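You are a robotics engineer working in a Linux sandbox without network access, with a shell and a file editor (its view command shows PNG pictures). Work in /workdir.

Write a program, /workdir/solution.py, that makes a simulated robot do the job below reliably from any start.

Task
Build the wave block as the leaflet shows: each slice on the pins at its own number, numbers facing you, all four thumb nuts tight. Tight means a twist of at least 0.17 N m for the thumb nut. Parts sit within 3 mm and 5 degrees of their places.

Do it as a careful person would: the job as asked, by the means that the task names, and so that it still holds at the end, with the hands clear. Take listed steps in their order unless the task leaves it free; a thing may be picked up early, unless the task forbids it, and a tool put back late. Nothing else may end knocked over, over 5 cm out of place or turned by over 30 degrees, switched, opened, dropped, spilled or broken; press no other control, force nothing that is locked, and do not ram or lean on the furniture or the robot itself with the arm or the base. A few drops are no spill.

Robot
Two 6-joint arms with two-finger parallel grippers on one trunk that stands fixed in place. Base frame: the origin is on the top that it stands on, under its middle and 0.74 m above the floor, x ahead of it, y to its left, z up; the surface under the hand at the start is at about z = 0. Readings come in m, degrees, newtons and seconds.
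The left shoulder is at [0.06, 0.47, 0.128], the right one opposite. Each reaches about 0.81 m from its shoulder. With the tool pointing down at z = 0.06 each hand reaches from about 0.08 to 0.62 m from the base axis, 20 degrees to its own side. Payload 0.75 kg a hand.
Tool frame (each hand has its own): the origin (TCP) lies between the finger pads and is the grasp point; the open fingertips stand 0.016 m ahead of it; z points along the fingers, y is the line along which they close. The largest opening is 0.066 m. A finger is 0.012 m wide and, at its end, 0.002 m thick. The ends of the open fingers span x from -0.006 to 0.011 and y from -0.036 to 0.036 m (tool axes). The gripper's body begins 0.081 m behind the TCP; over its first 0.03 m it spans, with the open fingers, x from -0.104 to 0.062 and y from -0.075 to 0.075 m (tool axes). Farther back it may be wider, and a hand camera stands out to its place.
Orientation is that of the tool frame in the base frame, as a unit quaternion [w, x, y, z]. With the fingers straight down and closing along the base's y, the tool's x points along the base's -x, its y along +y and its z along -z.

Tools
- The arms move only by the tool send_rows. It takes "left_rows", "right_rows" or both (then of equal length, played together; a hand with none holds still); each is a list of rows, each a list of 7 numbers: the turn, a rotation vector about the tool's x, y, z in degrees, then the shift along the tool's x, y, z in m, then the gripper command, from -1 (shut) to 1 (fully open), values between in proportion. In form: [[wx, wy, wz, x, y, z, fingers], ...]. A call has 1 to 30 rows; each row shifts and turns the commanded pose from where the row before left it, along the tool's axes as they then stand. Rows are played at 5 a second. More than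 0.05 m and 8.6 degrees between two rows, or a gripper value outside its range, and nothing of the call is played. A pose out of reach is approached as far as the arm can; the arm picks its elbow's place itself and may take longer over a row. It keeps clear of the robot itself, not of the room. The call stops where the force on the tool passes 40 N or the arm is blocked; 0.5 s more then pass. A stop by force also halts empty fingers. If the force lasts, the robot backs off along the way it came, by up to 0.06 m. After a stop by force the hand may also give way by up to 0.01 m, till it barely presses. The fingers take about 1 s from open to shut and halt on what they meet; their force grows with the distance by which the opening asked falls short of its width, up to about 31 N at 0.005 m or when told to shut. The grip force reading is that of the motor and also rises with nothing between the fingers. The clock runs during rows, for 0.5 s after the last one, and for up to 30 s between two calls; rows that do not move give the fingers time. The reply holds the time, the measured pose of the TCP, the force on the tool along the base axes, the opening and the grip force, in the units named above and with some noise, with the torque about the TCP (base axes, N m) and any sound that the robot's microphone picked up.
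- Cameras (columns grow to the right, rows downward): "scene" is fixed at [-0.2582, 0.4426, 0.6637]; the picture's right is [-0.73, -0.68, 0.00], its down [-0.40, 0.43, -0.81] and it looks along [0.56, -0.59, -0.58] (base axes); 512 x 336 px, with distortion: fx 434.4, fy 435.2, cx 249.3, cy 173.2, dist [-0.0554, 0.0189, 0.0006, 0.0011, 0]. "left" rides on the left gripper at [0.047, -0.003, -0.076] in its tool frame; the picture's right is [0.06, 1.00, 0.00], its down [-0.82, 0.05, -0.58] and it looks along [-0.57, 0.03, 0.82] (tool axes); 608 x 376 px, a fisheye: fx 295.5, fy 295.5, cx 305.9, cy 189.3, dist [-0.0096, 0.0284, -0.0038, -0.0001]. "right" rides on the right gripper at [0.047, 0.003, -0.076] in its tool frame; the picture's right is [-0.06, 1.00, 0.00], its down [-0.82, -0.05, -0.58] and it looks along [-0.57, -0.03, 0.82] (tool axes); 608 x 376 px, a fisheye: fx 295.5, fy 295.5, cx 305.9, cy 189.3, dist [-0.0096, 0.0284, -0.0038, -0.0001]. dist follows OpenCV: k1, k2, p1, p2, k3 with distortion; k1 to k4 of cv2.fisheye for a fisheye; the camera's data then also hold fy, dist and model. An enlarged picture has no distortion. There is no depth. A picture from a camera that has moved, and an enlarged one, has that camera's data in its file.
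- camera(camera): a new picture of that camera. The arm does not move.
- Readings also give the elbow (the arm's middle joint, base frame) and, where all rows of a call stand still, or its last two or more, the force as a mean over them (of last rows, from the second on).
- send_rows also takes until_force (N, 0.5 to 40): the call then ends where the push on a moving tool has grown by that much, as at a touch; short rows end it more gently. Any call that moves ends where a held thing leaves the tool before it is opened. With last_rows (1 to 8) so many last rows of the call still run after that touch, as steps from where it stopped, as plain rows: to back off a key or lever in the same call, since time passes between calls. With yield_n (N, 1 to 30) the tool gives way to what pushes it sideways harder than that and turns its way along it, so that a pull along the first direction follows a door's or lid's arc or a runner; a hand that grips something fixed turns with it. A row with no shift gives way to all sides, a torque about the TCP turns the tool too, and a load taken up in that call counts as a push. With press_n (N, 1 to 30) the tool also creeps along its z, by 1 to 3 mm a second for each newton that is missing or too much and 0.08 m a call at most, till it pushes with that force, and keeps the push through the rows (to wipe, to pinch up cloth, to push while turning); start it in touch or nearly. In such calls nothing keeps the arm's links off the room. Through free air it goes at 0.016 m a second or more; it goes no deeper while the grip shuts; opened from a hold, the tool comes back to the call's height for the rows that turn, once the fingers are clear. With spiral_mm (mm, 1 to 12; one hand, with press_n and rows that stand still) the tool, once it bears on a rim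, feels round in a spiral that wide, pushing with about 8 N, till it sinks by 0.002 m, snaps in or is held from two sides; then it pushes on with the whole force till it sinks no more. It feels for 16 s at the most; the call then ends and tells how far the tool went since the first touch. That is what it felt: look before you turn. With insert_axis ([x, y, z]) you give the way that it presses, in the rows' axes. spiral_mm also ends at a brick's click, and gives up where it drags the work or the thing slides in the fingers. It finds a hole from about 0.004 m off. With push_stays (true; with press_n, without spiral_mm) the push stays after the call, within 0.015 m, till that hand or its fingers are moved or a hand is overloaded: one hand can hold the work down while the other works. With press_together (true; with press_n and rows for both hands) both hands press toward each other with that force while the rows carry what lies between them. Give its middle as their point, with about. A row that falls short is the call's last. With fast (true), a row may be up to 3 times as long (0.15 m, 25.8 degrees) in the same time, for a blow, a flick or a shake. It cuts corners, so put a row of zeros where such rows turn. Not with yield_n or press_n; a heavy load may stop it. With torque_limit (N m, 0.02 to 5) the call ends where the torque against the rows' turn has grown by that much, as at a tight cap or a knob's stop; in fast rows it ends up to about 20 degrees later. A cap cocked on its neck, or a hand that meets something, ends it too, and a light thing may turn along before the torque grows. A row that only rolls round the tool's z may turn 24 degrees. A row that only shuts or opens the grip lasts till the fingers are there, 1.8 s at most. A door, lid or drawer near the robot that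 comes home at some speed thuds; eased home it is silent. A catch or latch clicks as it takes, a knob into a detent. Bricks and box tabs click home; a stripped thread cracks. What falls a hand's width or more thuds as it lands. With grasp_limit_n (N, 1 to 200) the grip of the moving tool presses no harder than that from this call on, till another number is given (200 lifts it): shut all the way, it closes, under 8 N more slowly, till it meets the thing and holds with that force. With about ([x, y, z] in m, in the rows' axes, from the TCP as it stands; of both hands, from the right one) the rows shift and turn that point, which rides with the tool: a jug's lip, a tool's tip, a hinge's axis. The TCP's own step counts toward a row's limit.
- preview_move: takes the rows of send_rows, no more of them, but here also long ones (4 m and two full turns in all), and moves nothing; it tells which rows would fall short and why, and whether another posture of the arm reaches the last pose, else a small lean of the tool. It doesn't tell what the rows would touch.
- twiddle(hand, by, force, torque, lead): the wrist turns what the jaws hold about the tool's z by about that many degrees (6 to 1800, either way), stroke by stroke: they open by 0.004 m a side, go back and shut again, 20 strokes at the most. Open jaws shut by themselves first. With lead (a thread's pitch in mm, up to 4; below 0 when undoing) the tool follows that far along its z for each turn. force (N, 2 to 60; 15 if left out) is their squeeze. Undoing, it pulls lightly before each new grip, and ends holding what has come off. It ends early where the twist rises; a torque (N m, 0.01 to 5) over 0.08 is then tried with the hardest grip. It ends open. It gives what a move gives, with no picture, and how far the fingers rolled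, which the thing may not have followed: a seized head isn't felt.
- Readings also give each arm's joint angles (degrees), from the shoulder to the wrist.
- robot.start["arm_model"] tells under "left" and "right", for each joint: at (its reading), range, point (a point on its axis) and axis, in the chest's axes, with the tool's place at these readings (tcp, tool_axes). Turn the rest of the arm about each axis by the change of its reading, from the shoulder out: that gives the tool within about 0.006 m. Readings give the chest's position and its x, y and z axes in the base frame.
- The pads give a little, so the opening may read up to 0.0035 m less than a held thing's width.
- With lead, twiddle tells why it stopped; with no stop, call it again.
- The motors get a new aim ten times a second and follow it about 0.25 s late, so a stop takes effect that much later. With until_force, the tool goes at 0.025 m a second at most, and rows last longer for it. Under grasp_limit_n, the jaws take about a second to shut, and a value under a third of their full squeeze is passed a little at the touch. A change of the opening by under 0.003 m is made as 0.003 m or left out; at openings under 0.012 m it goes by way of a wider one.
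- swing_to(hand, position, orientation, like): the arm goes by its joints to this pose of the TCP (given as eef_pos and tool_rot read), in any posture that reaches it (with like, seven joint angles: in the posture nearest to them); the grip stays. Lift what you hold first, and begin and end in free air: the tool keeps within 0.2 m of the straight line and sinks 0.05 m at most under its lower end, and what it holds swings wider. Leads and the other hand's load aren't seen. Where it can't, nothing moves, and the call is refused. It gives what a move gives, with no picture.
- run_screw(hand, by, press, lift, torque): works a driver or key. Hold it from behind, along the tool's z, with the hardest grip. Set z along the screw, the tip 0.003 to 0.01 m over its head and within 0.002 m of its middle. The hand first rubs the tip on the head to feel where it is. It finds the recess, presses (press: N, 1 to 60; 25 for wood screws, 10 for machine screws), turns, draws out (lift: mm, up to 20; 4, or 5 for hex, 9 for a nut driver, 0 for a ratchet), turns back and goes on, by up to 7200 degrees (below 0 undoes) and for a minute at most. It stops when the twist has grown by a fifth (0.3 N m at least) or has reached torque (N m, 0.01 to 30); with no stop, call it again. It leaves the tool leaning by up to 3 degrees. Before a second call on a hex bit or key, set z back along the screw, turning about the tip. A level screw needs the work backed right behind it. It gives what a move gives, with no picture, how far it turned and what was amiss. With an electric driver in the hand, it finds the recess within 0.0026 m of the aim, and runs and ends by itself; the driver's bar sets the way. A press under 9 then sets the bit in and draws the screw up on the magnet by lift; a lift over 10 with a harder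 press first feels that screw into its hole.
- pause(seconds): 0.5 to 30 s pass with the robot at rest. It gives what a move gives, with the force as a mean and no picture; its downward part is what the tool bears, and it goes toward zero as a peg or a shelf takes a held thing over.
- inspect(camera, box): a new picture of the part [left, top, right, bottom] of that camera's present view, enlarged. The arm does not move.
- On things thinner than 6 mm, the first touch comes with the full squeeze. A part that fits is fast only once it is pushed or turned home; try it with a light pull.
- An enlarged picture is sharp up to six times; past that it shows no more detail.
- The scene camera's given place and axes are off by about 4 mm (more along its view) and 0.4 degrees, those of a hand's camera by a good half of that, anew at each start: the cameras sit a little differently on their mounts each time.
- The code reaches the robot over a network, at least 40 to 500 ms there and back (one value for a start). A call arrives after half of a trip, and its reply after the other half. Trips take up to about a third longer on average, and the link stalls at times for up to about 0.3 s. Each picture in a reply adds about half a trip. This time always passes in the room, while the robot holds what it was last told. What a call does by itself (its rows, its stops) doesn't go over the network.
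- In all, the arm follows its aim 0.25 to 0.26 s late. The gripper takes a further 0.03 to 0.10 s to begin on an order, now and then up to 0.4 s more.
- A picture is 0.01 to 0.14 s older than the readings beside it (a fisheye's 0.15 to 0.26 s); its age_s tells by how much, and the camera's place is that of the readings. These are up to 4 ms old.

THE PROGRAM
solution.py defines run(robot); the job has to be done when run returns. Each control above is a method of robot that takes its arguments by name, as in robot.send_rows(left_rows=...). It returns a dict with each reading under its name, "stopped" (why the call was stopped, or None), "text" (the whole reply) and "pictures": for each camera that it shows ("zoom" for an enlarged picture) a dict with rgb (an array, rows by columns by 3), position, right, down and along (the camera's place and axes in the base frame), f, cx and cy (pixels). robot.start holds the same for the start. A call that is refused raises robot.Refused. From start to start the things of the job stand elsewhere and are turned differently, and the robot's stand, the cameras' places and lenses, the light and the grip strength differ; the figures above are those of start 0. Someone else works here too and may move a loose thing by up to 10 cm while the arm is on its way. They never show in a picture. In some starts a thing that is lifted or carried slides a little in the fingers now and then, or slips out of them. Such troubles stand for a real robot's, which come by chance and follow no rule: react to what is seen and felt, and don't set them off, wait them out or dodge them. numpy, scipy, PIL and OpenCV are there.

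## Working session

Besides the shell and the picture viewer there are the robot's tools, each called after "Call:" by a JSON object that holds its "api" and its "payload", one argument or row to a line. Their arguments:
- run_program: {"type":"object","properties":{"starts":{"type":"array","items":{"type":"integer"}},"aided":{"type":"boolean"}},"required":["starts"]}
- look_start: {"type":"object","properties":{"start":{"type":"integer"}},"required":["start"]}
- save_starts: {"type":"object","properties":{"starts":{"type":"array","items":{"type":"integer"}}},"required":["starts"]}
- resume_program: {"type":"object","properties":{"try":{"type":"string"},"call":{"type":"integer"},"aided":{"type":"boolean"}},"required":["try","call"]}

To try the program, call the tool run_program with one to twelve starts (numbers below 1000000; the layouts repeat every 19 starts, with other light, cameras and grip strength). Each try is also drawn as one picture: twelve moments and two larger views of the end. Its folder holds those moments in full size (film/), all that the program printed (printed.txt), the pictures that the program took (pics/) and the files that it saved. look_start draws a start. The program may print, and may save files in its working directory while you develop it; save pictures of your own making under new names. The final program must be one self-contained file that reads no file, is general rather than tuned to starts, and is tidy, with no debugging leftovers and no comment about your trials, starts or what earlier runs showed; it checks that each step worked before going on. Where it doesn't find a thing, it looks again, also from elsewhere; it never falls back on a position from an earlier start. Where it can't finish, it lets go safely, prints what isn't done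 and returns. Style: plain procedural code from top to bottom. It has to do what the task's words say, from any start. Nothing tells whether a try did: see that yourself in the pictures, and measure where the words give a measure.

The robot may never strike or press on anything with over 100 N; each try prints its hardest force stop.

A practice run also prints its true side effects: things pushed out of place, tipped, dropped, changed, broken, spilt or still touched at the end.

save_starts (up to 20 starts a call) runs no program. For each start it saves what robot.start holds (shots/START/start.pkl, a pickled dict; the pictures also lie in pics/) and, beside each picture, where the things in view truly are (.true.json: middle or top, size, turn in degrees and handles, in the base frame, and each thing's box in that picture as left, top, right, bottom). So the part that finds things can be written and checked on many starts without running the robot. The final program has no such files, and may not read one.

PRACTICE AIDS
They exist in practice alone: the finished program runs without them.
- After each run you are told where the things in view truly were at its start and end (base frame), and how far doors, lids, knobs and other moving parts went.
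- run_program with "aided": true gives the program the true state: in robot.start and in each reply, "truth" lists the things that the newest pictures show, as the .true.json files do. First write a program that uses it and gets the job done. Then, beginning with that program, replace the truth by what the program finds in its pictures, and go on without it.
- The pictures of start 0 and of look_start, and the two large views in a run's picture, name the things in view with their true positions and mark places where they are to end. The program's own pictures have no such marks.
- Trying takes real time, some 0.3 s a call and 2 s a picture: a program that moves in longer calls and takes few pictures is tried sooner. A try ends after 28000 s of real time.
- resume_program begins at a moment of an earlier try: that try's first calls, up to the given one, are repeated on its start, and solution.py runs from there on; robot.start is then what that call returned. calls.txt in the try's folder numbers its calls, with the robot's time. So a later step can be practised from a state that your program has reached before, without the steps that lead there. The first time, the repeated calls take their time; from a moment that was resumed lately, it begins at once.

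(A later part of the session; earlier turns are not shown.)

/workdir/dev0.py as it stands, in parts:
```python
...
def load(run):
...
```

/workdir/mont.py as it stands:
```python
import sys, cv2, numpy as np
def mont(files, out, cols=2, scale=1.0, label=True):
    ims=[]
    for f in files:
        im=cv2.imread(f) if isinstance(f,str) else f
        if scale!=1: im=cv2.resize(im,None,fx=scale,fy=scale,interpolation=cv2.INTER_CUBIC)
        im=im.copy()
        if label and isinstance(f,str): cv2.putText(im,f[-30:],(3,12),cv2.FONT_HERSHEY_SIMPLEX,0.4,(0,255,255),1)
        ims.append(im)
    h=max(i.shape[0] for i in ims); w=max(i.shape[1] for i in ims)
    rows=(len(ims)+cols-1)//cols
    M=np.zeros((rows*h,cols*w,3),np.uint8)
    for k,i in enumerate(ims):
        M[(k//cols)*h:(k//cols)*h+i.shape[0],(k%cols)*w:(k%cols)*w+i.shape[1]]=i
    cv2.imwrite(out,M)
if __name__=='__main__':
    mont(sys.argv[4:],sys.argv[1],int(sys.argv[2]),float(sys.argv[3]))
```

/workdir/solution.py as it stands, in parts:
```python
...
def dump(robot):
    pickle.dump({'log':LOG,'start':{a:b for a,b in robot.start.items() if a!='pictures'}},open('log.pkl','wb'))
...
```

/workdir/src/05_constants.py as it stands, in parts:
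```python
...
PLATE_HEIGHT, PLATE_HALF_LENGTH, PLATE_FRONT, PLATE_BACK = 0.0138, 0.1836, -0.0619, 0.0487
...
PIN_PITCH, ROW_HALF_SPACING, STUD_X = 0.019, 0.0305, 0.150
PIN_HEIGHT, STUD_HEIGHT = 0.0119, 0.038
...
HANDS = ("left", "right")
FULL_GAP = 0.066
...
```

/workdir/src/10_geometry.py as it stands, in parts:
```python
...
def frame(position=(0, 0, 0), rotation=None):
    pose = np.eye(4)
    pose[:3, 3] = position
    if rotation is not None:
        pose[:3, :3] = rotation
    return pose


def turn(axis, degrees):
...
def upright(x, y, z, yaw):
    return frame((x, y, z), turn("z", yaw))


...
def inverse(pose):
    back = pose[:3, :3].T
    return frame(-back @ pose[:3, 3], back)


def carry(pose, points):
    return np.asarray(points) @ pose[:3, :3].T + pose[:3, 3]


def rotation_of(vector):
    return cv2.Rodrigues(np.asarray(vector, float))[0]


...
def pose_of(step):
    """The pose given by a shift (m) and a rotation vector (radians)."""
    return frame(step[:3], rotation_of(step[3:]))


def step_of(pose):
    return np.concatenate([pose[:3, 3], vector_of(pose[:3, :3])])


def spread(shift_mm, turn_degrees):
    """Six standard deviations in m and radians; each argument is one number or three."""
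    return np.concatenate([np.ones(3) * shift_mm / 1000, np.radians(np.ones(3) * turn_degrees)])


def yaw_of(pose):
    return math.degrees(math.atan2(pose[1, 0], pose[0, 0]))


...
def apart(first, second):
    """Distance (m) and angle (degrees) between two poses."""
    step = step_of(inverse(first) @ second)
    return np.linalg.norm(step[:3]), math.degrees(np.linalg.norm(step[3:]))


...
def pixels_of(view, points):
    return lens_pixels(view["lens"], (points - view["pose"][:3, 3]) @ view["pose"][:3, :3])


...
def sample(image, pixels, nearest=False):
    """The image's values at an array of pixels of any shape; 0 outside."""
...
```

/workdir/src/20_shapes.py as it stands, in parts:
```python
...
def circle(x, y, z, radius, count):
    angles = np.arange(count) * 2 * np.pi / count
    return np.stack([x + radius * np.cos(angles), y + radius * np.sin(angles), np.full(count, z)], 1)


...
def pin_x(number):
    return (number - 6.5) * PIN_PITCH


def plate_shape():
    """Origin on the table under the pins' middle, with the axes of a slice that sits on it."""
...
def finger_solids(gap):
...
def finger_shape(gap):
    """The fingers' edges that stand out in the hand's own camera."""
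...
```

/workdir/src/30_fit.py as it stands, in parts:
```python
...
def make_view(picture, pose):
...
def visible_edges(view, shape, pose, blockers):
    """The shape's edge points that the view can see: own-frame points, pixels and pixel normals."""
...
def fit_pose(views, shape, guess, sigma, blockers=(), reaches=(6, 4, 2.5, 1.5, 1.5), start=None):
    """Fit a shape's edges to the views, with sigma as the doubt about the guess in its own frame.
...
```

View /workdir/v/a.png

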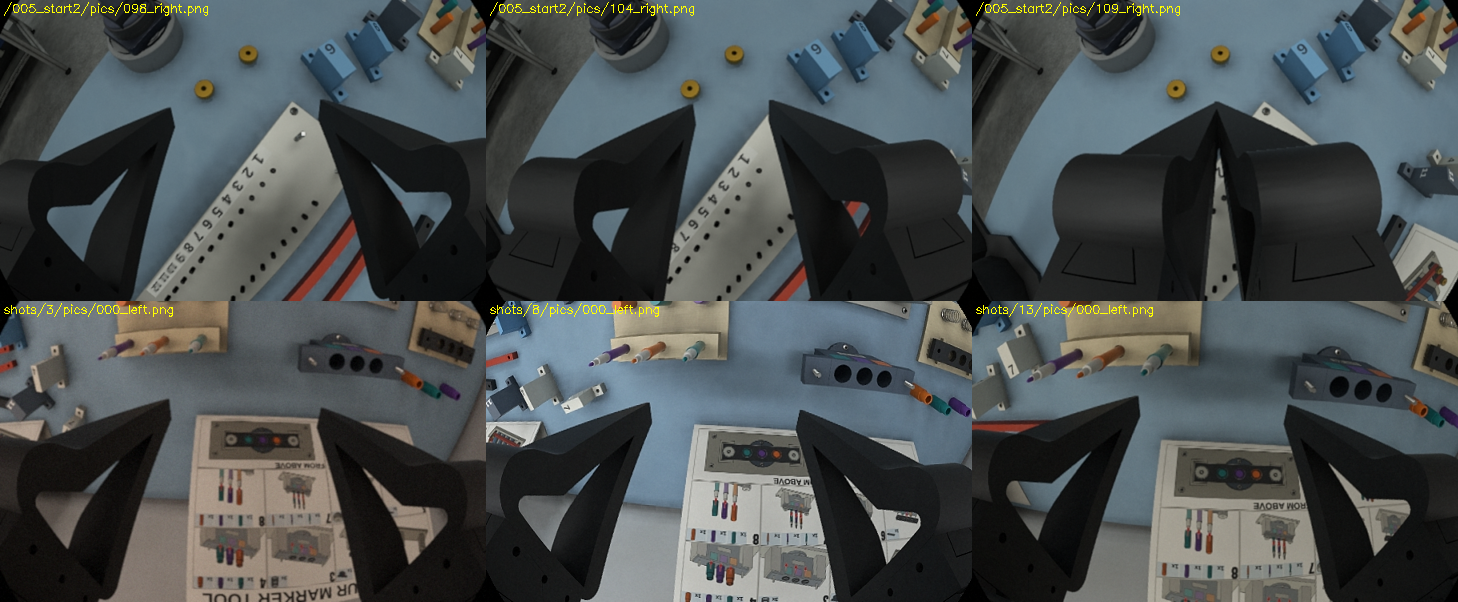

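```bash
cd /workdir; df -h . | tail -1; cat >> src/05_constants.py <<'E'
CAMERA_PLACE = np.array([0.047, 0.0, -0.076])

# The arm (m and degrees), with the joints of both arms counted the same way round.
UPPER_ARM, FOREARM, WRIST_TO_TCP = np.array([0.05955, 0.0, 0.3]), 0.3, 0.2
JOINT_LOW = np.array([-120.0, -95.0, 16.0, -95.0, 14.0, -170.0])
JOINT_HIGH = np.array([120.0, 66.0, 166.0, 95.0, 122.0, 170.0])
JOINT_FRICTION = np.array([0.13, 0.8, 0.45, 0.45, 0.3, 0.3])
JOINT_SAG = np.array([0.0, 0.9, 0.0, 0.0, 0.0, 0.0])
ROW_SHIFT, ROW_TURN, ROWS_PER_CALL = 0.048, 8.4, 30
DOWN = np.diag([-1.0, 1.0, -1.0])
E
cat > src/40_arm.py <<'E'

# ---------------------------------------------------------------- the arms

def pointing(yaw, lean=0.0, side=0.0):
    """Tool axes: straight down with the camera looking along yaw, then leant back and to the side."""
    return turn("z", yaw) @ turn("y", lean) @ turn("x", side) @ DOWN


def arm_points(arm, joints):
    """Elbow, wrist and the tool's pose for these joint angles."""
    rotation = turn("z", joints[0]) @ turn("y", joints[1])
    elbow = arm["shoulder"] + rotation @ UPPER_ARM
    rotation = rotation @ turn("y", joints[2])
    wrist = elbow + rotation[:, 2] * FOREARM
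    rotation = rotation @ turn("z", joints[3]) @ turn("y", joints[4]) @ turn("z", joints[5])
    return elbow, wrist, frame(wrist + rotation[:, 2] * WRIST_TO_TCP, rotation)


def solve_joints(arm, pose):
    """Joint angles with the elbow up that put the tool there, or None beyond the arm's length."""
    x, y, z = pose[:3, 3] - pose[:3, 2] * WRIST_TO_TCP - arm["shoulder"]
    upper, crook = math.hypot(UPPER_ARM[0], UPPER_ARM[2]), math.atan2(UPPER_ARM[0], UPPER_ARM[2])
    span = math.sqrt(x * x + y * y + z * z)
    if not 0.05 < span < upper + FOREARM:
        return None
    swing = math.degrees(math.atan2(y, x))
    rise = math.acos((upper ** 2 + span ** 2 - FOREARM ** 2) / (2 * upper * span))
    shoulder = math.degrees(math.atan2(math.hypot(x, y), z) - rise - crook)
    elbow = math.degrees(math.acos((span ** 2 - upper ** 2 - FOREARM ** 2) / (2 * upper * FOREARM)) + crook)
    rest = (turn("z", swing) @ turn("y", shoulder + elbow)).T @ pose[:3, :3]
    wrist = math.atan2(rest[1, 2], rest[0, 2]), math.acos(min(1.0, rest[2, 2])), math.atan2(rest[2, 1], -rest[2, 0])
    return np.array([swing, shoulder, elbow, *np.degrees(wrist)])


def tool_at(arm, joints):
    """Where the fingers truly are at these joint readings."""
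    return arm_points(arm, joints + arm["offsets"])[2] @ arm["tweak"]


def joints_for(arm, pose, margin=0.0):
    """The joint readings at which the fingers truly are at this pose, or None out of reach."""
    joints = solve_joints(arm, pose @ inverse(arm["tweak"]))
    if joints is None:
        return None
    joints = joints - arm["offsets"]
    return joints if np.all(joints > JOINT_LOW + margin) and np.all(joints < JOINT_HIGH - margin) else None


def take_readings(job, reply):
    for hand, arm in job["arms"].items():
        w, x, y, z = reply[hand + "_tool_rot"]
        arm["read"] = frame(reply[hand + "_eef_pos"], Rotation.from_quat([x, y, z, w]).as_matrix())
        arm["joints"] = solve_joints(arm, arm["read"])
        arm["pose"] = tool_at(arm, arm["joints"])
        arm["gap"] = reply[hand + "_finger_gap"]
        arm["force"] = np.array(reply.get(hand + "_mean force", reply[hand + "_wrist_force"]))
        arm["torque"] = np.array(reply[hand + "_torque"])


def new_arm(start, hand):
    chest = frame(start["chest position"], np.array(start["chest axes"]).T)
    return {"hand": hand, "shoulder": carry(chest, start["arm_model"][hand]["point"][1]),
            "offsets": np.zeros(6), "tweak": np.eye(4), "mount": np.eye(4), "bias": -JOINT_SAG,
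            "grip": 1.0, "held": None, "sightings": []}


def resume_aim(arm):
    """After a stop the motors' aim is taken to be where the arm rests."""
    arm["aim"] = arm["read"].copy()


def rows_between(start, end, grip, count):
    step = step_of(inverse(start) @ end) / count
    return [[*map(float, np.degrees(step[3:])), *map(float, rotation_of(step[3:] * index).T @ step[:3]), float(grip)]
            for index in range(count)]


def aims_along(arm, path):
    """The motors' aims for a path of joint angles: led by the friction that each joint will meet."""
    aims, before = [], arm["joints"]
    for joints in path:
        lead = JOINT_FRICTION * np.clip((joints - before) / 0.1, -1, 1)
        aims.append(arm_points(arm, joints + arm["bias"] + lead)[2])
        before = joints
    return aims


def play(job, paths, still=0, free=True, **options):
    """Lead each hand that has a path through its joint angles; returns why it stopped, or None."""
    arms = [job["arms"][hand] for hand in paths]
    rows = {arm["hand"]: [] for arm in arms}
    for aims in zip(*(aims_along(arm, paths[arm["hand"]]) for arm in arms)):
        sizes = [apart(arm["aim"], aim) for arm, aim in zip(arms, aims)]
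        count = max(int(max(shift / ROW_SHIFT, angle / ROW_TURN)) + 1 for shift, angle in sizes)
        for arm, aim in zip(arms, aims):
            rows[arm["hand"]] += rows_between(arm["aim"], aim, arm["grip"], count)
            arm["aim"] = aim
    for arm in arms:
        rows[arm["hand"]] += [[0.0] * 6 + [float(arm["grip"])]] * still
    for first in range(0, len(rows[arms[0]["hand"]]), ROWS_PER_CALL):
        batch = {hand + "_rows": part[first:first + ROWS_PER_CALL] for hand, part in rows.items()}
        reply = job["robot"].send_rows(**batch, **options)
        take_readings(job, reply)
        if reply["stopped"]:
            for arm in arms:
                resume_aim(arm)
            return reply["stopped"]
    for arm in arms if free else ():
        miss = np.clip(paths[arm["hand"]][-1] - arm["joints"], -1.0, 1.0)
        arm["bias"] = np.clip(arm["bias"] + 0.7 * miss, -3.0, 3.0)
    return None


def joint_line(arm, start, end, shift=0.04, angle=7.0):
    """Evenly spaced joint angles after start and up to end, about one row apart."""
    poses = [arm_points(arm, start + (end - start) * share)[2] for share in np.linspace(0, 1, 7)]
    sizes = np.array([apart(first, second) for first, second in zip(poses, poses[1:])])
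    count = int(6 * (sizes / [shift, angle]).max()) + 1
    return [start + (end - start) * (index + 1) / count for index in range(count)]


def blend(start, end, share):
    step = step_of(inverse(start) @ end)
    return start @ pose_of(step * share)


def straight_line(arm, start, end, count, margin=0.0):
    """Joint angles along a straight way of the tool, or None if the arm can't follow it."""
    path = [joints_for(arm, blend(start, end, (index + 1) / count), margin) for index in range(count)]
    if any(joints is None for joints in path):
        return None
    first = joints_for(arm, start, -4.0)
    return None if first is None or np.abs(np.diff([first] + path, axis=0)).max() > 60 else path


def glide(job, goals, pace=0.012, **options):
    """Move the hands straight to their goals, by about pace (m) a row; returns why they stopped, or None."""
    arms = [job["arms"][hand] for hand in goals]
    sizes = [apart(arm["pose"], goals[arm["hand"]]) for arm in arms]
    count = max(int(max(shift / pace, angle / 5.0)) + 1 for shift, angle in sizes)
    paths = {arm["hand"]: straight_line(arm, arm["pose"], goals[arm["hand"]], count, -3.0) for arm in arms}
    if any(path is None for path in paths.values()):
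        return "out of reach"
    return play(job, paths, **options)


def settle(job, goals, shift=0.0006, angle=0.4, tries=4):
    """Nudge the hands till the readings put them at their goals; returns whether they are."""
    for attempt in range(tries + 1):
        sizes = [apart(job["arms"][hand]["pose"], goal) for hand, goal in goals.items()]
        if all(size[0] < shift and size[1] < angle for size in sizes):
            return True
        if attempt == tries or glide(job, goals, still=1):
            return False


def set_gap(job, hands, gap, rows=1, **options):
    """Open or shut the fingers where they are; a gap of 0 grips with the whole force."""
    for hand in hands:
        job["arms"][hand]["grip"] = float(np.clip(2 * gap / FULL_GAP - 1, -1, 1))
    still = {hand + "_rows": [[0.0] * 6 + [job["arms"][hand]["grip"]]] * rows for hand in hands}
    take_readings(job, job["robot"].send_rows(**still, **options))
E
cat > src/50_camera.py <<'E'

# ---------------------------------------------------------------- the hands' cameras

def paint(view, solids, pose, mask, value, grow):
    for solid in solids:
        corners = solid["corners"]
        chords = corners[:, None, None] + (corners[:, None] - corners[:, None, None]) * np.linspace(0, 0.5, 3)[:, None]
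        pixels = pixels_of(view, carry(pose, chords.reshape(-1, 3))).clip(-3000, 3000)
        hull = cv2.convexHull(np.round(pixels).astype(np.int32))
        cv2.fillConvexPoly(mask, hull, value)
        if grow:
            cv2.polylines(mask, [hull], True, value, 2 * grow + 1)


def picture_pose(picture):
    axes = np.array([picture["right"], picture["down"], picture["along"]]).T
    return frame(picture["position"], Rotation.from_matrix(axes).as_matrix())


def place_view(arm, view):
    """Set the view's pose in the room from the readings at which it was taken."""
    view["tool"] = tool_at(arm, view["joints"])
    view["pose"] = view["tool"] @ arm["mount"] @ view["in_tool"]


def hand_view(arm, picture):
    pose = picture_pose(picture)
    read = frame(pose[:3, 3] - arm["read"][:3, :3] @ arm["camera"][:3, 3], arm["read"][:3, :3])
    view = make_view(picture, pose)
    view.update(hand=arm["hand"], gap=arm["gap"], joints=solve_joints(arm, read), in_tool=inverse(read) @ pose)
    place_view(arm, view)
    return view


def mask_fingers(view):
    paint(view, finger_solids(view["gap"]), view["tool"], view["clear"], 0, round(view["lens"]["f"] / 200))
    return view


def mount_camera(arm, picture):
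    """Find how the camera sits on the hand from the fingers in its picture."""
    arm["lens"] = make_view(picture, np.eye(4))["lens"]
    arm["camera"] = inverse(arm["read"]) @ picture_pose(picture)
    arm["mount"] = np.eye(4)
    view = hand_view(arm, picture)
    fit = fit_pose([view], finger_shape(arm["gap"]), view["tool"], spread(1.7, 0.25), reaches=(12, 8, 5, 3, 2, 1.5))
    arm["mount"] = inverse(fit["pose"]) @ view["tool"]
    return fit["support"]


def look(job, hand):
    picture = job["robot"].camera(camera=hand)["pictures"][hand]
    return mask_fingers(hand_view(job["arms"][hand], picture))


def camera_at(arm, tool):
    """A view without a picture, to tell what the camera would see with the tool at this pose."""
    return {"lens": arm["lens"], "pose": tool @ arm["mount"] @ arm["camera"]}


def look_closely(job, hand, points, border=12):
    """An enlarged picture of these points, or None if they are out of view."""
    arm = job["arms"][hand]
    pixels = pixels_of(camera_at(arm, arm["pose"]), np.asarray(points))
    middle, half = (pixels.max(0) + pixels.min(0)) / 2, np.maximum(np.ptp(pixels, axis=0) / 2 + border, 36)
    size = np.array(PICTURE_SIZE)
    low, high = np.clip(middle - half, 0, size), np.clip(middle + half, 0, size)
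    if np.any(high - low < 30):
        return None
    picture = job["robot"].inspect(camera=hand, box=[int(value) for value in (*low, *high)])["pictures"]["zoom"]
    return mask_fingers(hand_view(arm, picture))


def viewpoint(target, yaw, lean, distance, ahead=13.0):
    """The tool pose from which the target is seen this many degrees ahead of the fingers' direction."""
    axes = pointing(yaw, lean)
    sight = axes @ turn("y", -ahead)[:, 2]
    return frame(np.asarray(target) - distance * sight - axes @ CAMERA_PLACE, axes)


# ---------------------------------------------------------------- the plate, and the arms' errors

def level_grid(x0, x1, y0, y1, z, cell):
    xs, ys = np.meshgrid(np.arange(x0, x1, cell), np.arange(y0, y1, cell), indexing="ij")
    return np.stack([xs, ys, np.full_like(xs, z)], -1)


def plate_guesses(view):
    """Poses at which two rows of dark dots in the view match the plate's pins."""
    cell = 0.002
    grid = level_grid(0.0, 0.6, -0.6, 0.4, PLATE_HEIGHT + PIN_HEIGHT / 2, cell)
    grey = view["image"].mean(2)
    around = cv2.morphologyEx(grey, cv2.MORPH_CLOSE, cv2.getStructuringElement(cv2.MORPH_ELLIPSE, (15, 15)))
    dark = np.clip(1 - grey / (around + 10) - 0.3, 0, None) * view["clear"]
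    dark = cv2.GaussianBlur(sample(dark.astype(np.float32), pixels_of(view, grid)), (0, 0), 1.2)
    pins = np.array([(pin_x(n), y, 0) for n in range(1, 13) for y in (-ROW_HALF_SPACING, ROW_HALF_SPACING)])
    guesses = []
    for yaw in np.arange(-120, -59, 2.0):
        for scale in (0.95, 1.0, 1.05):
            pattern = np.zeros((141, 141), np.float32)
            for shift, value in ((0, 1.0), (-0.5, -0.5), (0.5, -0.5)):
                cells = carry(upright(0, 0, 0, yaw), pins + [shift * PIN_PITCH, 0, 0])[:, :2] * scale / cell + 70
                np.add.at(pattern, tuple(np.round(cells).astype(int).T), value)
            score = cv2.filter2D(dark, -1, pattern, borderType=cv2.BORDER_CONSTANT)
            best = np.unravel_index(np.argmax(score), score.shape)
            guesses.append((score[best], upright(*grid[best][:2], 0, yaw)))
    best = max(guesses, key=lambda guess: guess[0])[1]
    return [best @ frame((shift * PIN_PITCH, 0, 0)) for shift in (0, -1, 1, -2, 2)]


def sight_plate(job, view):
    """Fit the plate in a view and keep the fit for the calibration; returns whether it was seen."""
    arm, shape = job["arms"][view["hand"]], job["shapes"]["plate"]
    fits = []
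    if len(arm["sightings"]) >= 2:
        fits.append(fit_pose([view], shape, job["plate"], spread(6, 1.5), reaches=(7, 5, 3, 2, 1.5)))
    if len(arm["sightings"]) < 4 and not (fits and fits[0]["support"] > 0.6):
        fits += [fit_pose([view], shape, guess, spread(10, 4), reaches=(6, 5, 4, 3, 2, 1.5))
                 for guess in plate_guesses(view)]
    fit = max(fits, key=lambda fit: fit["support"])
    if fit["support"] < 0.55 or fit["count"] < 150:
        return False
    doubt = np.linalg.inv(0.2 * fit["weight"] + np.eye(6)) + np.diag(spread(0.4, 0.1) ** 2)
    arm["sightings"].append({"joints": view["joints"], "plate": inverse(view["tool"]) @ fit["pose"],
                             "scale": np.linalg.inv(np.linalg.cholesky(doubt))})
    if job["plate"] is None:
        job["plate"] = upright(*fit["pose"][:2, 3], 0, yaw_of(fit["pose"]))
    calibrate(job)
    return True


def calibrate(job):
    """Find the joints' offsets and the plate's place that agree best with all sightings."""
    arms = list(job["arms"].values())
    doubts = np.concatenate([[0.8, 1.5, 1.5, 3.0, 3.0, 3.0], spread(1.0, 0.25)])

    def misfits(values):
        job["plate"] = upright(values[-3] / 1000, values[-2] / 1000, 0, values[-1])
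        errors = [values[:-3]]
        for arm, own in zip(arms, values[:-3].reshape(-1, 12) * doubts):
            arm["offsets"], arm["tweak"] = own[:6], pose_of(own[6:])
            errors += [seen["scale"] @ step_of(inverse(tool_at(arm, seen["joints"]) @ seen["plate"]) @ job["plate"])
                       for seen in arm["sightings"]]
        return np.concatenate(errors)

    start = [np.concatenate([arm["offsets"], step_of(arm["tweak"])]) / doubts for arm in arms]
    start = np.concatenate(start + [job["plate"][:2, 3] * 1000, [yaw_of(job["plate"])]])
    misfits(least_squares(misfits, start, loss="soft_l1", f_scale=2.0, ftol=1e-4, max_nfev=12).x)
    for arm in arms:
        arm["pose"] = tool_at(arm, arm["joints"])
E
sed -i 's/^CAMERA_PLACE = .*/CAMERA_PLACE, PICTURE_SIZE = np.array([0.047, 0.0, -0.076]), (608, 376)/' src/05_constants.py
cat > devlog.py <<'E'

# ======== development wrapper (not part of the final program)
import pickle as _pickle, time as _time, traceback as _tb
_LOG = []; _NOTES = []
def note(*a):
    s = ' '.join(np.array2string(np.asarray(x), precision=2, suppress_small=True, max_line_width=200) if isinstance(x, (np.ndarray, tuple)) else ('%.2f' % x if isinstance(x, float) else str(x)) for x in a)
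    _NOTES.append('[%d] %s' % (len(_LOG), s))
    if globals().get('ECHO'): print(_NOTES[-1])
    else: open('notes.txt', 'a').write(_NOTES[-1] + '\n')
def _strip(r):
    e = dict(r); e['pictures'] = {c: {a: b for a, b in p.items() if a != 'rgb'} for c, p in r['pictures'].items()}; e['text'] = r.get('text', '')[-600:]
    return e
class _Spy:
    def __init__(s, robot): s._r = robot; s.start = robot.start; s.Refused = robot.Refused
    def __getattr__(s, name):
        def f(**k):
            try: r = getattr(s._r, name)(**k)
            except s.Refused as e:
                _LOG.append({'call': name, 'args': k, 'refused': str(e)}); note('REFUSED', name, str(e)[:200]); raise
            _LOG.append({'call': name, 'args': k, 'reply': _strip(r), 'real': _time.time(), 'cpu': _time.process_time()})
            if r.get('stopped'): note('stopped:', str(r['stopped'])[:150])
            return r
        return f
def checkpoint(job, name):
    note('checkpoint', name)
    if not globals().get('ECHO'): _pickle.dump({k: v for k, v in job.items() if k not in ('robot', 'views')}, open('job_%s_%d.pkl' % (name, len(_LOG)), 'wb'))
_run = run
def run(robot):
    t0 = _time.time()
    try: _run(_Spy(robot))
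    except Exception: print(_tb.format_exc()[-900:]); note(_tb.format_exc())
    finally:
        _pickle.dump({'log': _LOG, 'start': _strip(robot.start)}, open('log.pkl', 'wb'))
        print('calls', len(_LOG), 'real', int(_time.time() - t0), 'cpu', int(_time.process_time()))
E
cat > build.py <<'E'
import sys, glob, re
def source(extra=None):
    s = ''.join(open(f).read() + '\n' for f in sorted(glob.glob('/workdir/src/*.py')))
    return s + (open('/workdir/' + extra).read() if extra else '')
if __name__ == '__main__':
    if sys.argv[1:] == ['final']:
        s = ''.join(l for l in source().splitlines(True) if not re.match(r'\s*(note|checkpoint)\(', l))
        s = re.sub(r'\n{4,}', '\n\n\n', s).rstrip() + '\n'
    else: s = source(sys.argv[1] if sys.argv[1:] else None) + open('/workdir/devlog.py').read()
    compile(s, 'solution.py', 'exec'); open('/workdir/solution.py', 'w').write(s); print(len(s.splitlines()), 'lines')
E
cat > dev.py <<'E'
# exec this: loads src + replay robot
import sys, glob, pickle, json, time, build
from mont import mont
for _f in sorted(glob.glob('/workdir/src/*.py')): exec(compile(open(_f).read(), _f, 'exec'))
if 'run' not in globals(): run = None
ECHO = True
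exec(open('/workdir/devlog.py').read())
np.set_printoptions(precision=2, suppress=True, linewidth=200)
class End(BaseException): pass
class Replay:
    class Refused(Exception): pass
    def __init__(s, d, upto=None):
        L = pickle.load(open(d + '/log.pkl', 'rb')); s.log = L['log'][:upto]; s.start = L['start']; s.i = 0; s.d = d
        files = sorted(glob.glob(d + '/pics/*.png'), key=lambda f: int(f.split('/')[-1].split('_')[0]))
        for c, p in s.start['pictures'].items():
            g = [f for f in files if f.endswith('_%s.png' % c)]
            if g: p['rgb'] = cv2.imread(g[0])[..., ::-1]
        files = [f for f in files if '/000_' not in f]; n = sum(len(e['reply']['pictures']) for e in L['log'] if 'reply' in e); files = files[len(files) - n:]; k = 0
        for e in L['log']:
            if 'reply' in e and e['reply']['pictures']: e['file'] = files[k]; k += 1
    def get(s, i):
        e = s.log[i]; r = dict(e['reply']); r['pictures'] = {c: dict(p, rgb=cv2.imread(e['file'])[..., ::-1]) for c, p in r['pictures'].items()}; return r
    def __getattr__(s, name):
        def f(**k):
            if s.i >= len(s.log): raise End('end of log')
            e = s.log[s.i]
            if e['call'] != name: raise End('diverged at %d: %s vs logged %s' % (s.i, name, e['call']))
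            s.i += 1; _LOG.append(0)
            if 'refused' in e: raise s.Refused(e['refused'])
            return s.get(s.i - 1)
        return f
def bgr(v): return np.ascontiguousarray(v['image'].clip(0, 255).astype(np.uint8)[..., ::-1])
def draw(v, items, scale=1, blockers=(), mask=False):
    im = bgr(v)
    if mask: im[v['clear'] == 0, 2] = np.minimum(im[v['clear'] == 0, 2].astype(int) + 50, 255)
    im = cv2.resize(im, None, fx=scale, fy=scale, interpolation=cv2.INTER_CUBIC)
    for shape, pose in items:
        for u in visible_edges(v, shape, pose, blockers)[1]: cv2.circle(im, tuple(int(round(a * 16)) for a in (u + 0.5) * scale - 0.5), 12, (0, 255, 0), -1, cv2.LINE_AA, 4)
    return im
E
cat > x1.py <<'E'
SURVEY = {"right": [(0.27,-0.17,0,10),(0.23,-0.1,20,0),(0.3,-0.04,90,0),(0.28,-0.16,90,15),(0.3,-0.28,100,10),(0.17,-0.25,75,10),(0.4,-0.15,0,5),(0.52,-0.13,10,-20),(0.55,-0.42,0,-15),(0.44,-0.45,0,5),(0.33,-0.44,0,10),(0.35,-0.53,-90,5),(0.35,-0.41,-90,10),(0.33,-0.27,-80,25)],
          "left": [(0.27,-0.08,-20,0),(0.23,-0.02,-5,5),(0.28,-0.13,-90,-20),(0.3,-0.02,-90,0),(0.15,0.08,-60,10),(0.33,0.1,-100,10),(0.38,0.22,-90,10),(0.3,0.16,0,12),(0.42,0.12,0,5),(0.54,0.15,0,-18),(0.38,0.34,-20,10),(0.36,0.1,60,25)]}
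def new_job(robot):
    job = {"robot": robot, "arms": {hand: new_arm(robot.start, hand) for hand in HANDS}, "plate": None, "shapes": {"plate": plate_shape()}, "views": []}
    take_readings(job, robot.start)
    for hand, arm in job["arms"].items():
        resume_aim(arm)
        note('fingers', mount_camera(arm, robot.start["pictures"][hand]), step_of(arm['mount'])/spread(1,1))
    return job
def simple(job, hand, pose):
    arm = job['arms'][hand]; q = joints_for(arm, pose, -4)
    if q is None: note('unreachable', hand, pose[:3,3]); return False
    play(job, {hand: joint_line(arm, arm['joints'], q)}, still=1)
    note(hand, 'miss', arm['joints']-q, 'bias', arm['bias'])
    return True
def run(robot):
    job = new_job(robot); globals()['JOB'] = job
    for hand in ('right', 'left'):
        other = 'left' if hand == 'right' else 'right'
        simple(job, other, frame(job['arms'][other]['shoulder']*[1,1,0]+[0.28,0,0.27], DOWN))
        for x, y, yaw, lean in SURVEY[hand]:
            if simple(job, hand, viewpoint((x,y,0), yaw, lean, 0.31)):
                job['views'].append(look(job, hand))
    hand='left'; arm=job['arms'][hand]
    P=frame((0.3,0.1,0.2),pointing(-60)); simple(job,hand,P); rng=np.random.default_rng(1)
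    for k in range(8):
        P=frame(rng.normal(size=3)*0.002)@P
        for it in range(3):
            glide(job,{hand:P},still=1); note('nudge',k,it,(arm['pose'][:3,3]-P[:3,3])*1000,apart(arm['pose'],P)[1],arm['joints']-joints_for(arm,P))
        take_readings(job,robot.pause(seconds=1.5)); note('  wait',(arm['pose'][:3,3]-P[:3,3])*1000)
E
cat > t1.py <<'E'
exec(open('dev.py').read()); exec(open('x1.py').read())
s=pickle.load(open('shots/0/start.pkl','rb'))
for h in HANDS:
    arm=new_arm(s,h)
    for x,y,yaw,lean in SURVEY[h]:
        P=viewpoint((x,y,0),yaw,lean,0.31); print(h,(x,y,yaw,lean),P[:3,3],joints_for(arm,P) is not None,solve_joints(arm,P))
E
python3 t1.py
```

```text
/dev/vda        252G  1.7G   80G   3% /
left (0.27, -0.08, -20, 0) [ 0.25 -0.07  0.23] False None
left (0.23, -0.02, -5, 5) [ 0.23 -0.02  0.23] True [-69.41  44.3   21.02  -5.05 116.74 -66.6 ]
left (0.28, -0.13, -90, -20) [ 0.28 -0.03  0.2 ] True [-63.05  26.34  59.45  -9.18  76.41  27.71]
left (0.3, -0.02, -90, 0) [0.3  0.   0.23] True [-62.8   44.72  20.3    0.   114.98  27.2 ]
left (0.15, 0.08, -60, 10) [0.16 0.07 0.23] True [-75.07  18.43  65.9   -2.68 105.32 -15.56]
left (0.33, 0.1, -100, 10) [0.33 0.08 0.23] True [-58.18  30.28  46.94   7.08 110.13  43.84]
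left (0.38, 0.22, -90, 10) [0.38 0.2  0.23] True [-43.29  16.17  69.26   7.41 101.37  47.73]
left (0.3, 0.16, 0, 12) [0.32 0.16 0.23] True [-45.33  15.29  70.95  -8.7  102.13 -46.54]
left (0.42, 0.12, 0, 5) [0.42 0.12 0.23] True [-43.06  36.93  34.75  -3.68 111.93 -44.32]
left (0.54, 0.15, 0, -18) [0.45 0.15 0.21] True [-44.4   19.77  68.73  12.74  78.71 -45.49]
left (0.38, 0.34, -20, 10) [0.4  0.33 0.23] True [-21.83   7.28  81.68  -0.32 101.03  -1.86]
left (0.36, 0.1, 60, 25) [0.4  0.16 0.21] True [-31.41  17.08  73.23 -25.    89.12 -91.14]
right (0.27, -0.17, 0, 10) [ 0.29 -0.17  0.23] True [48.9   7.49 81.41  7.59 97.64 49.48]
right (0.23, -0.1, 20, 0) [ 0.21 -0.11  0.23] True [67.68  6.21 82.62  0.   91.17 47.68]
right (0.3, -0.04, 90, 0) [ 0.3  -0.06  0.23] True [ 59.48  24.06  56.68   0.    99.26 -30.52]
right (0.28, -0.16, 90, 15) [ 0.28 -0.12  0.22] True [ 61.08  19.49  65.46  -7.57 108.1  -30.45]
right (0.3, -0.28, 100, 10) [ 0.3  -0.26  0.23] True [ 46.17  -4.86  96.49  -8.08  94.27 -54.01]
right (0.17, -0.25, 75, 10) [ 0.17 -0.23  0.23] True [ 65.42 -11.8  103.79  -1.67  97.87  -9.67]
right (0.4, -0.15, 0, 5) [ 0.4  -0.15  0.23] True [ 42.07  25.36  54.52   3.45 103.81  42.78]
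right (0.52, -0.13, 10, -20) [ 0.42 -0.15  0.2 ] True [ 46.46  13.78  78.64 -12.36  71.66  38.72]
right (0.55, -0.42, 0, -15) [ 0.47 -0.42  0.21] True [ 7.95  0.5  93.69 -2.17 70.96  8.39]
right (0.44, -0.45, 0, 5) [ 0.44 -0.45  0.23] True [ 2.9   6.91 81.63  0.25 96.46  2.92]
right (0.33, -0.44, 0, 10) [ 0.35 -0.44  0.23] True [ 5.33 -6.87 98.69  0.93 98.13  5.38]
right (0.35, -0.53, -90, 5) [ 0.35 -0.53  0.23] True [-14.4  -11.3  102.74   4.84  89.81  75.53]
right (0.35, -0.41, -90, 10) [ 0.35 -0.43  0.23] True [  1.66 -13.03 104.99  10.    87.78  91.29]
right (0.33, -0.27, -80, 25) [ 0.34 -0.34  0.21] True [  8.21 -10.61 107.92  25.13  84.13  85.28]
```

```bash
cd /workdir; sed -i 's/(0.27,-0.08,-20,0),(0.23,-0.02,-5,5)/(0.28,-0.09,-35,-12),(0.22,0.02,-5,5)/; s/(0.3,-0.02,-90,0),(0.15/(0.29,0.0,-90,0),(0.15/' x1.py; python3 t1.py | head -4; python3 build.py x1.py
```

```text
left (0.28, -0.09, -35, -12) [ 0.22 -0.05  0.22] True [-75.4   35.37  40.4    7.77  94.99 -39.09]
left (0.22, 0.02, -5, 5) [0.22 0.02 0.23] True [-68.86  27.07  51.73  -4.61 103.37 -64.84]
left (0.28, -0.13, -90, -20) [ 0.28 -0.03  0.2 ] True [-63.05  26.34  59.45  -9.18  76.41  27.71]
left (0.29, 0.0, -90, 0) [0.29 0.02 0.23] True [-62.78  33.06  41.66   0.   105.27  27.22]
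821 lines
```

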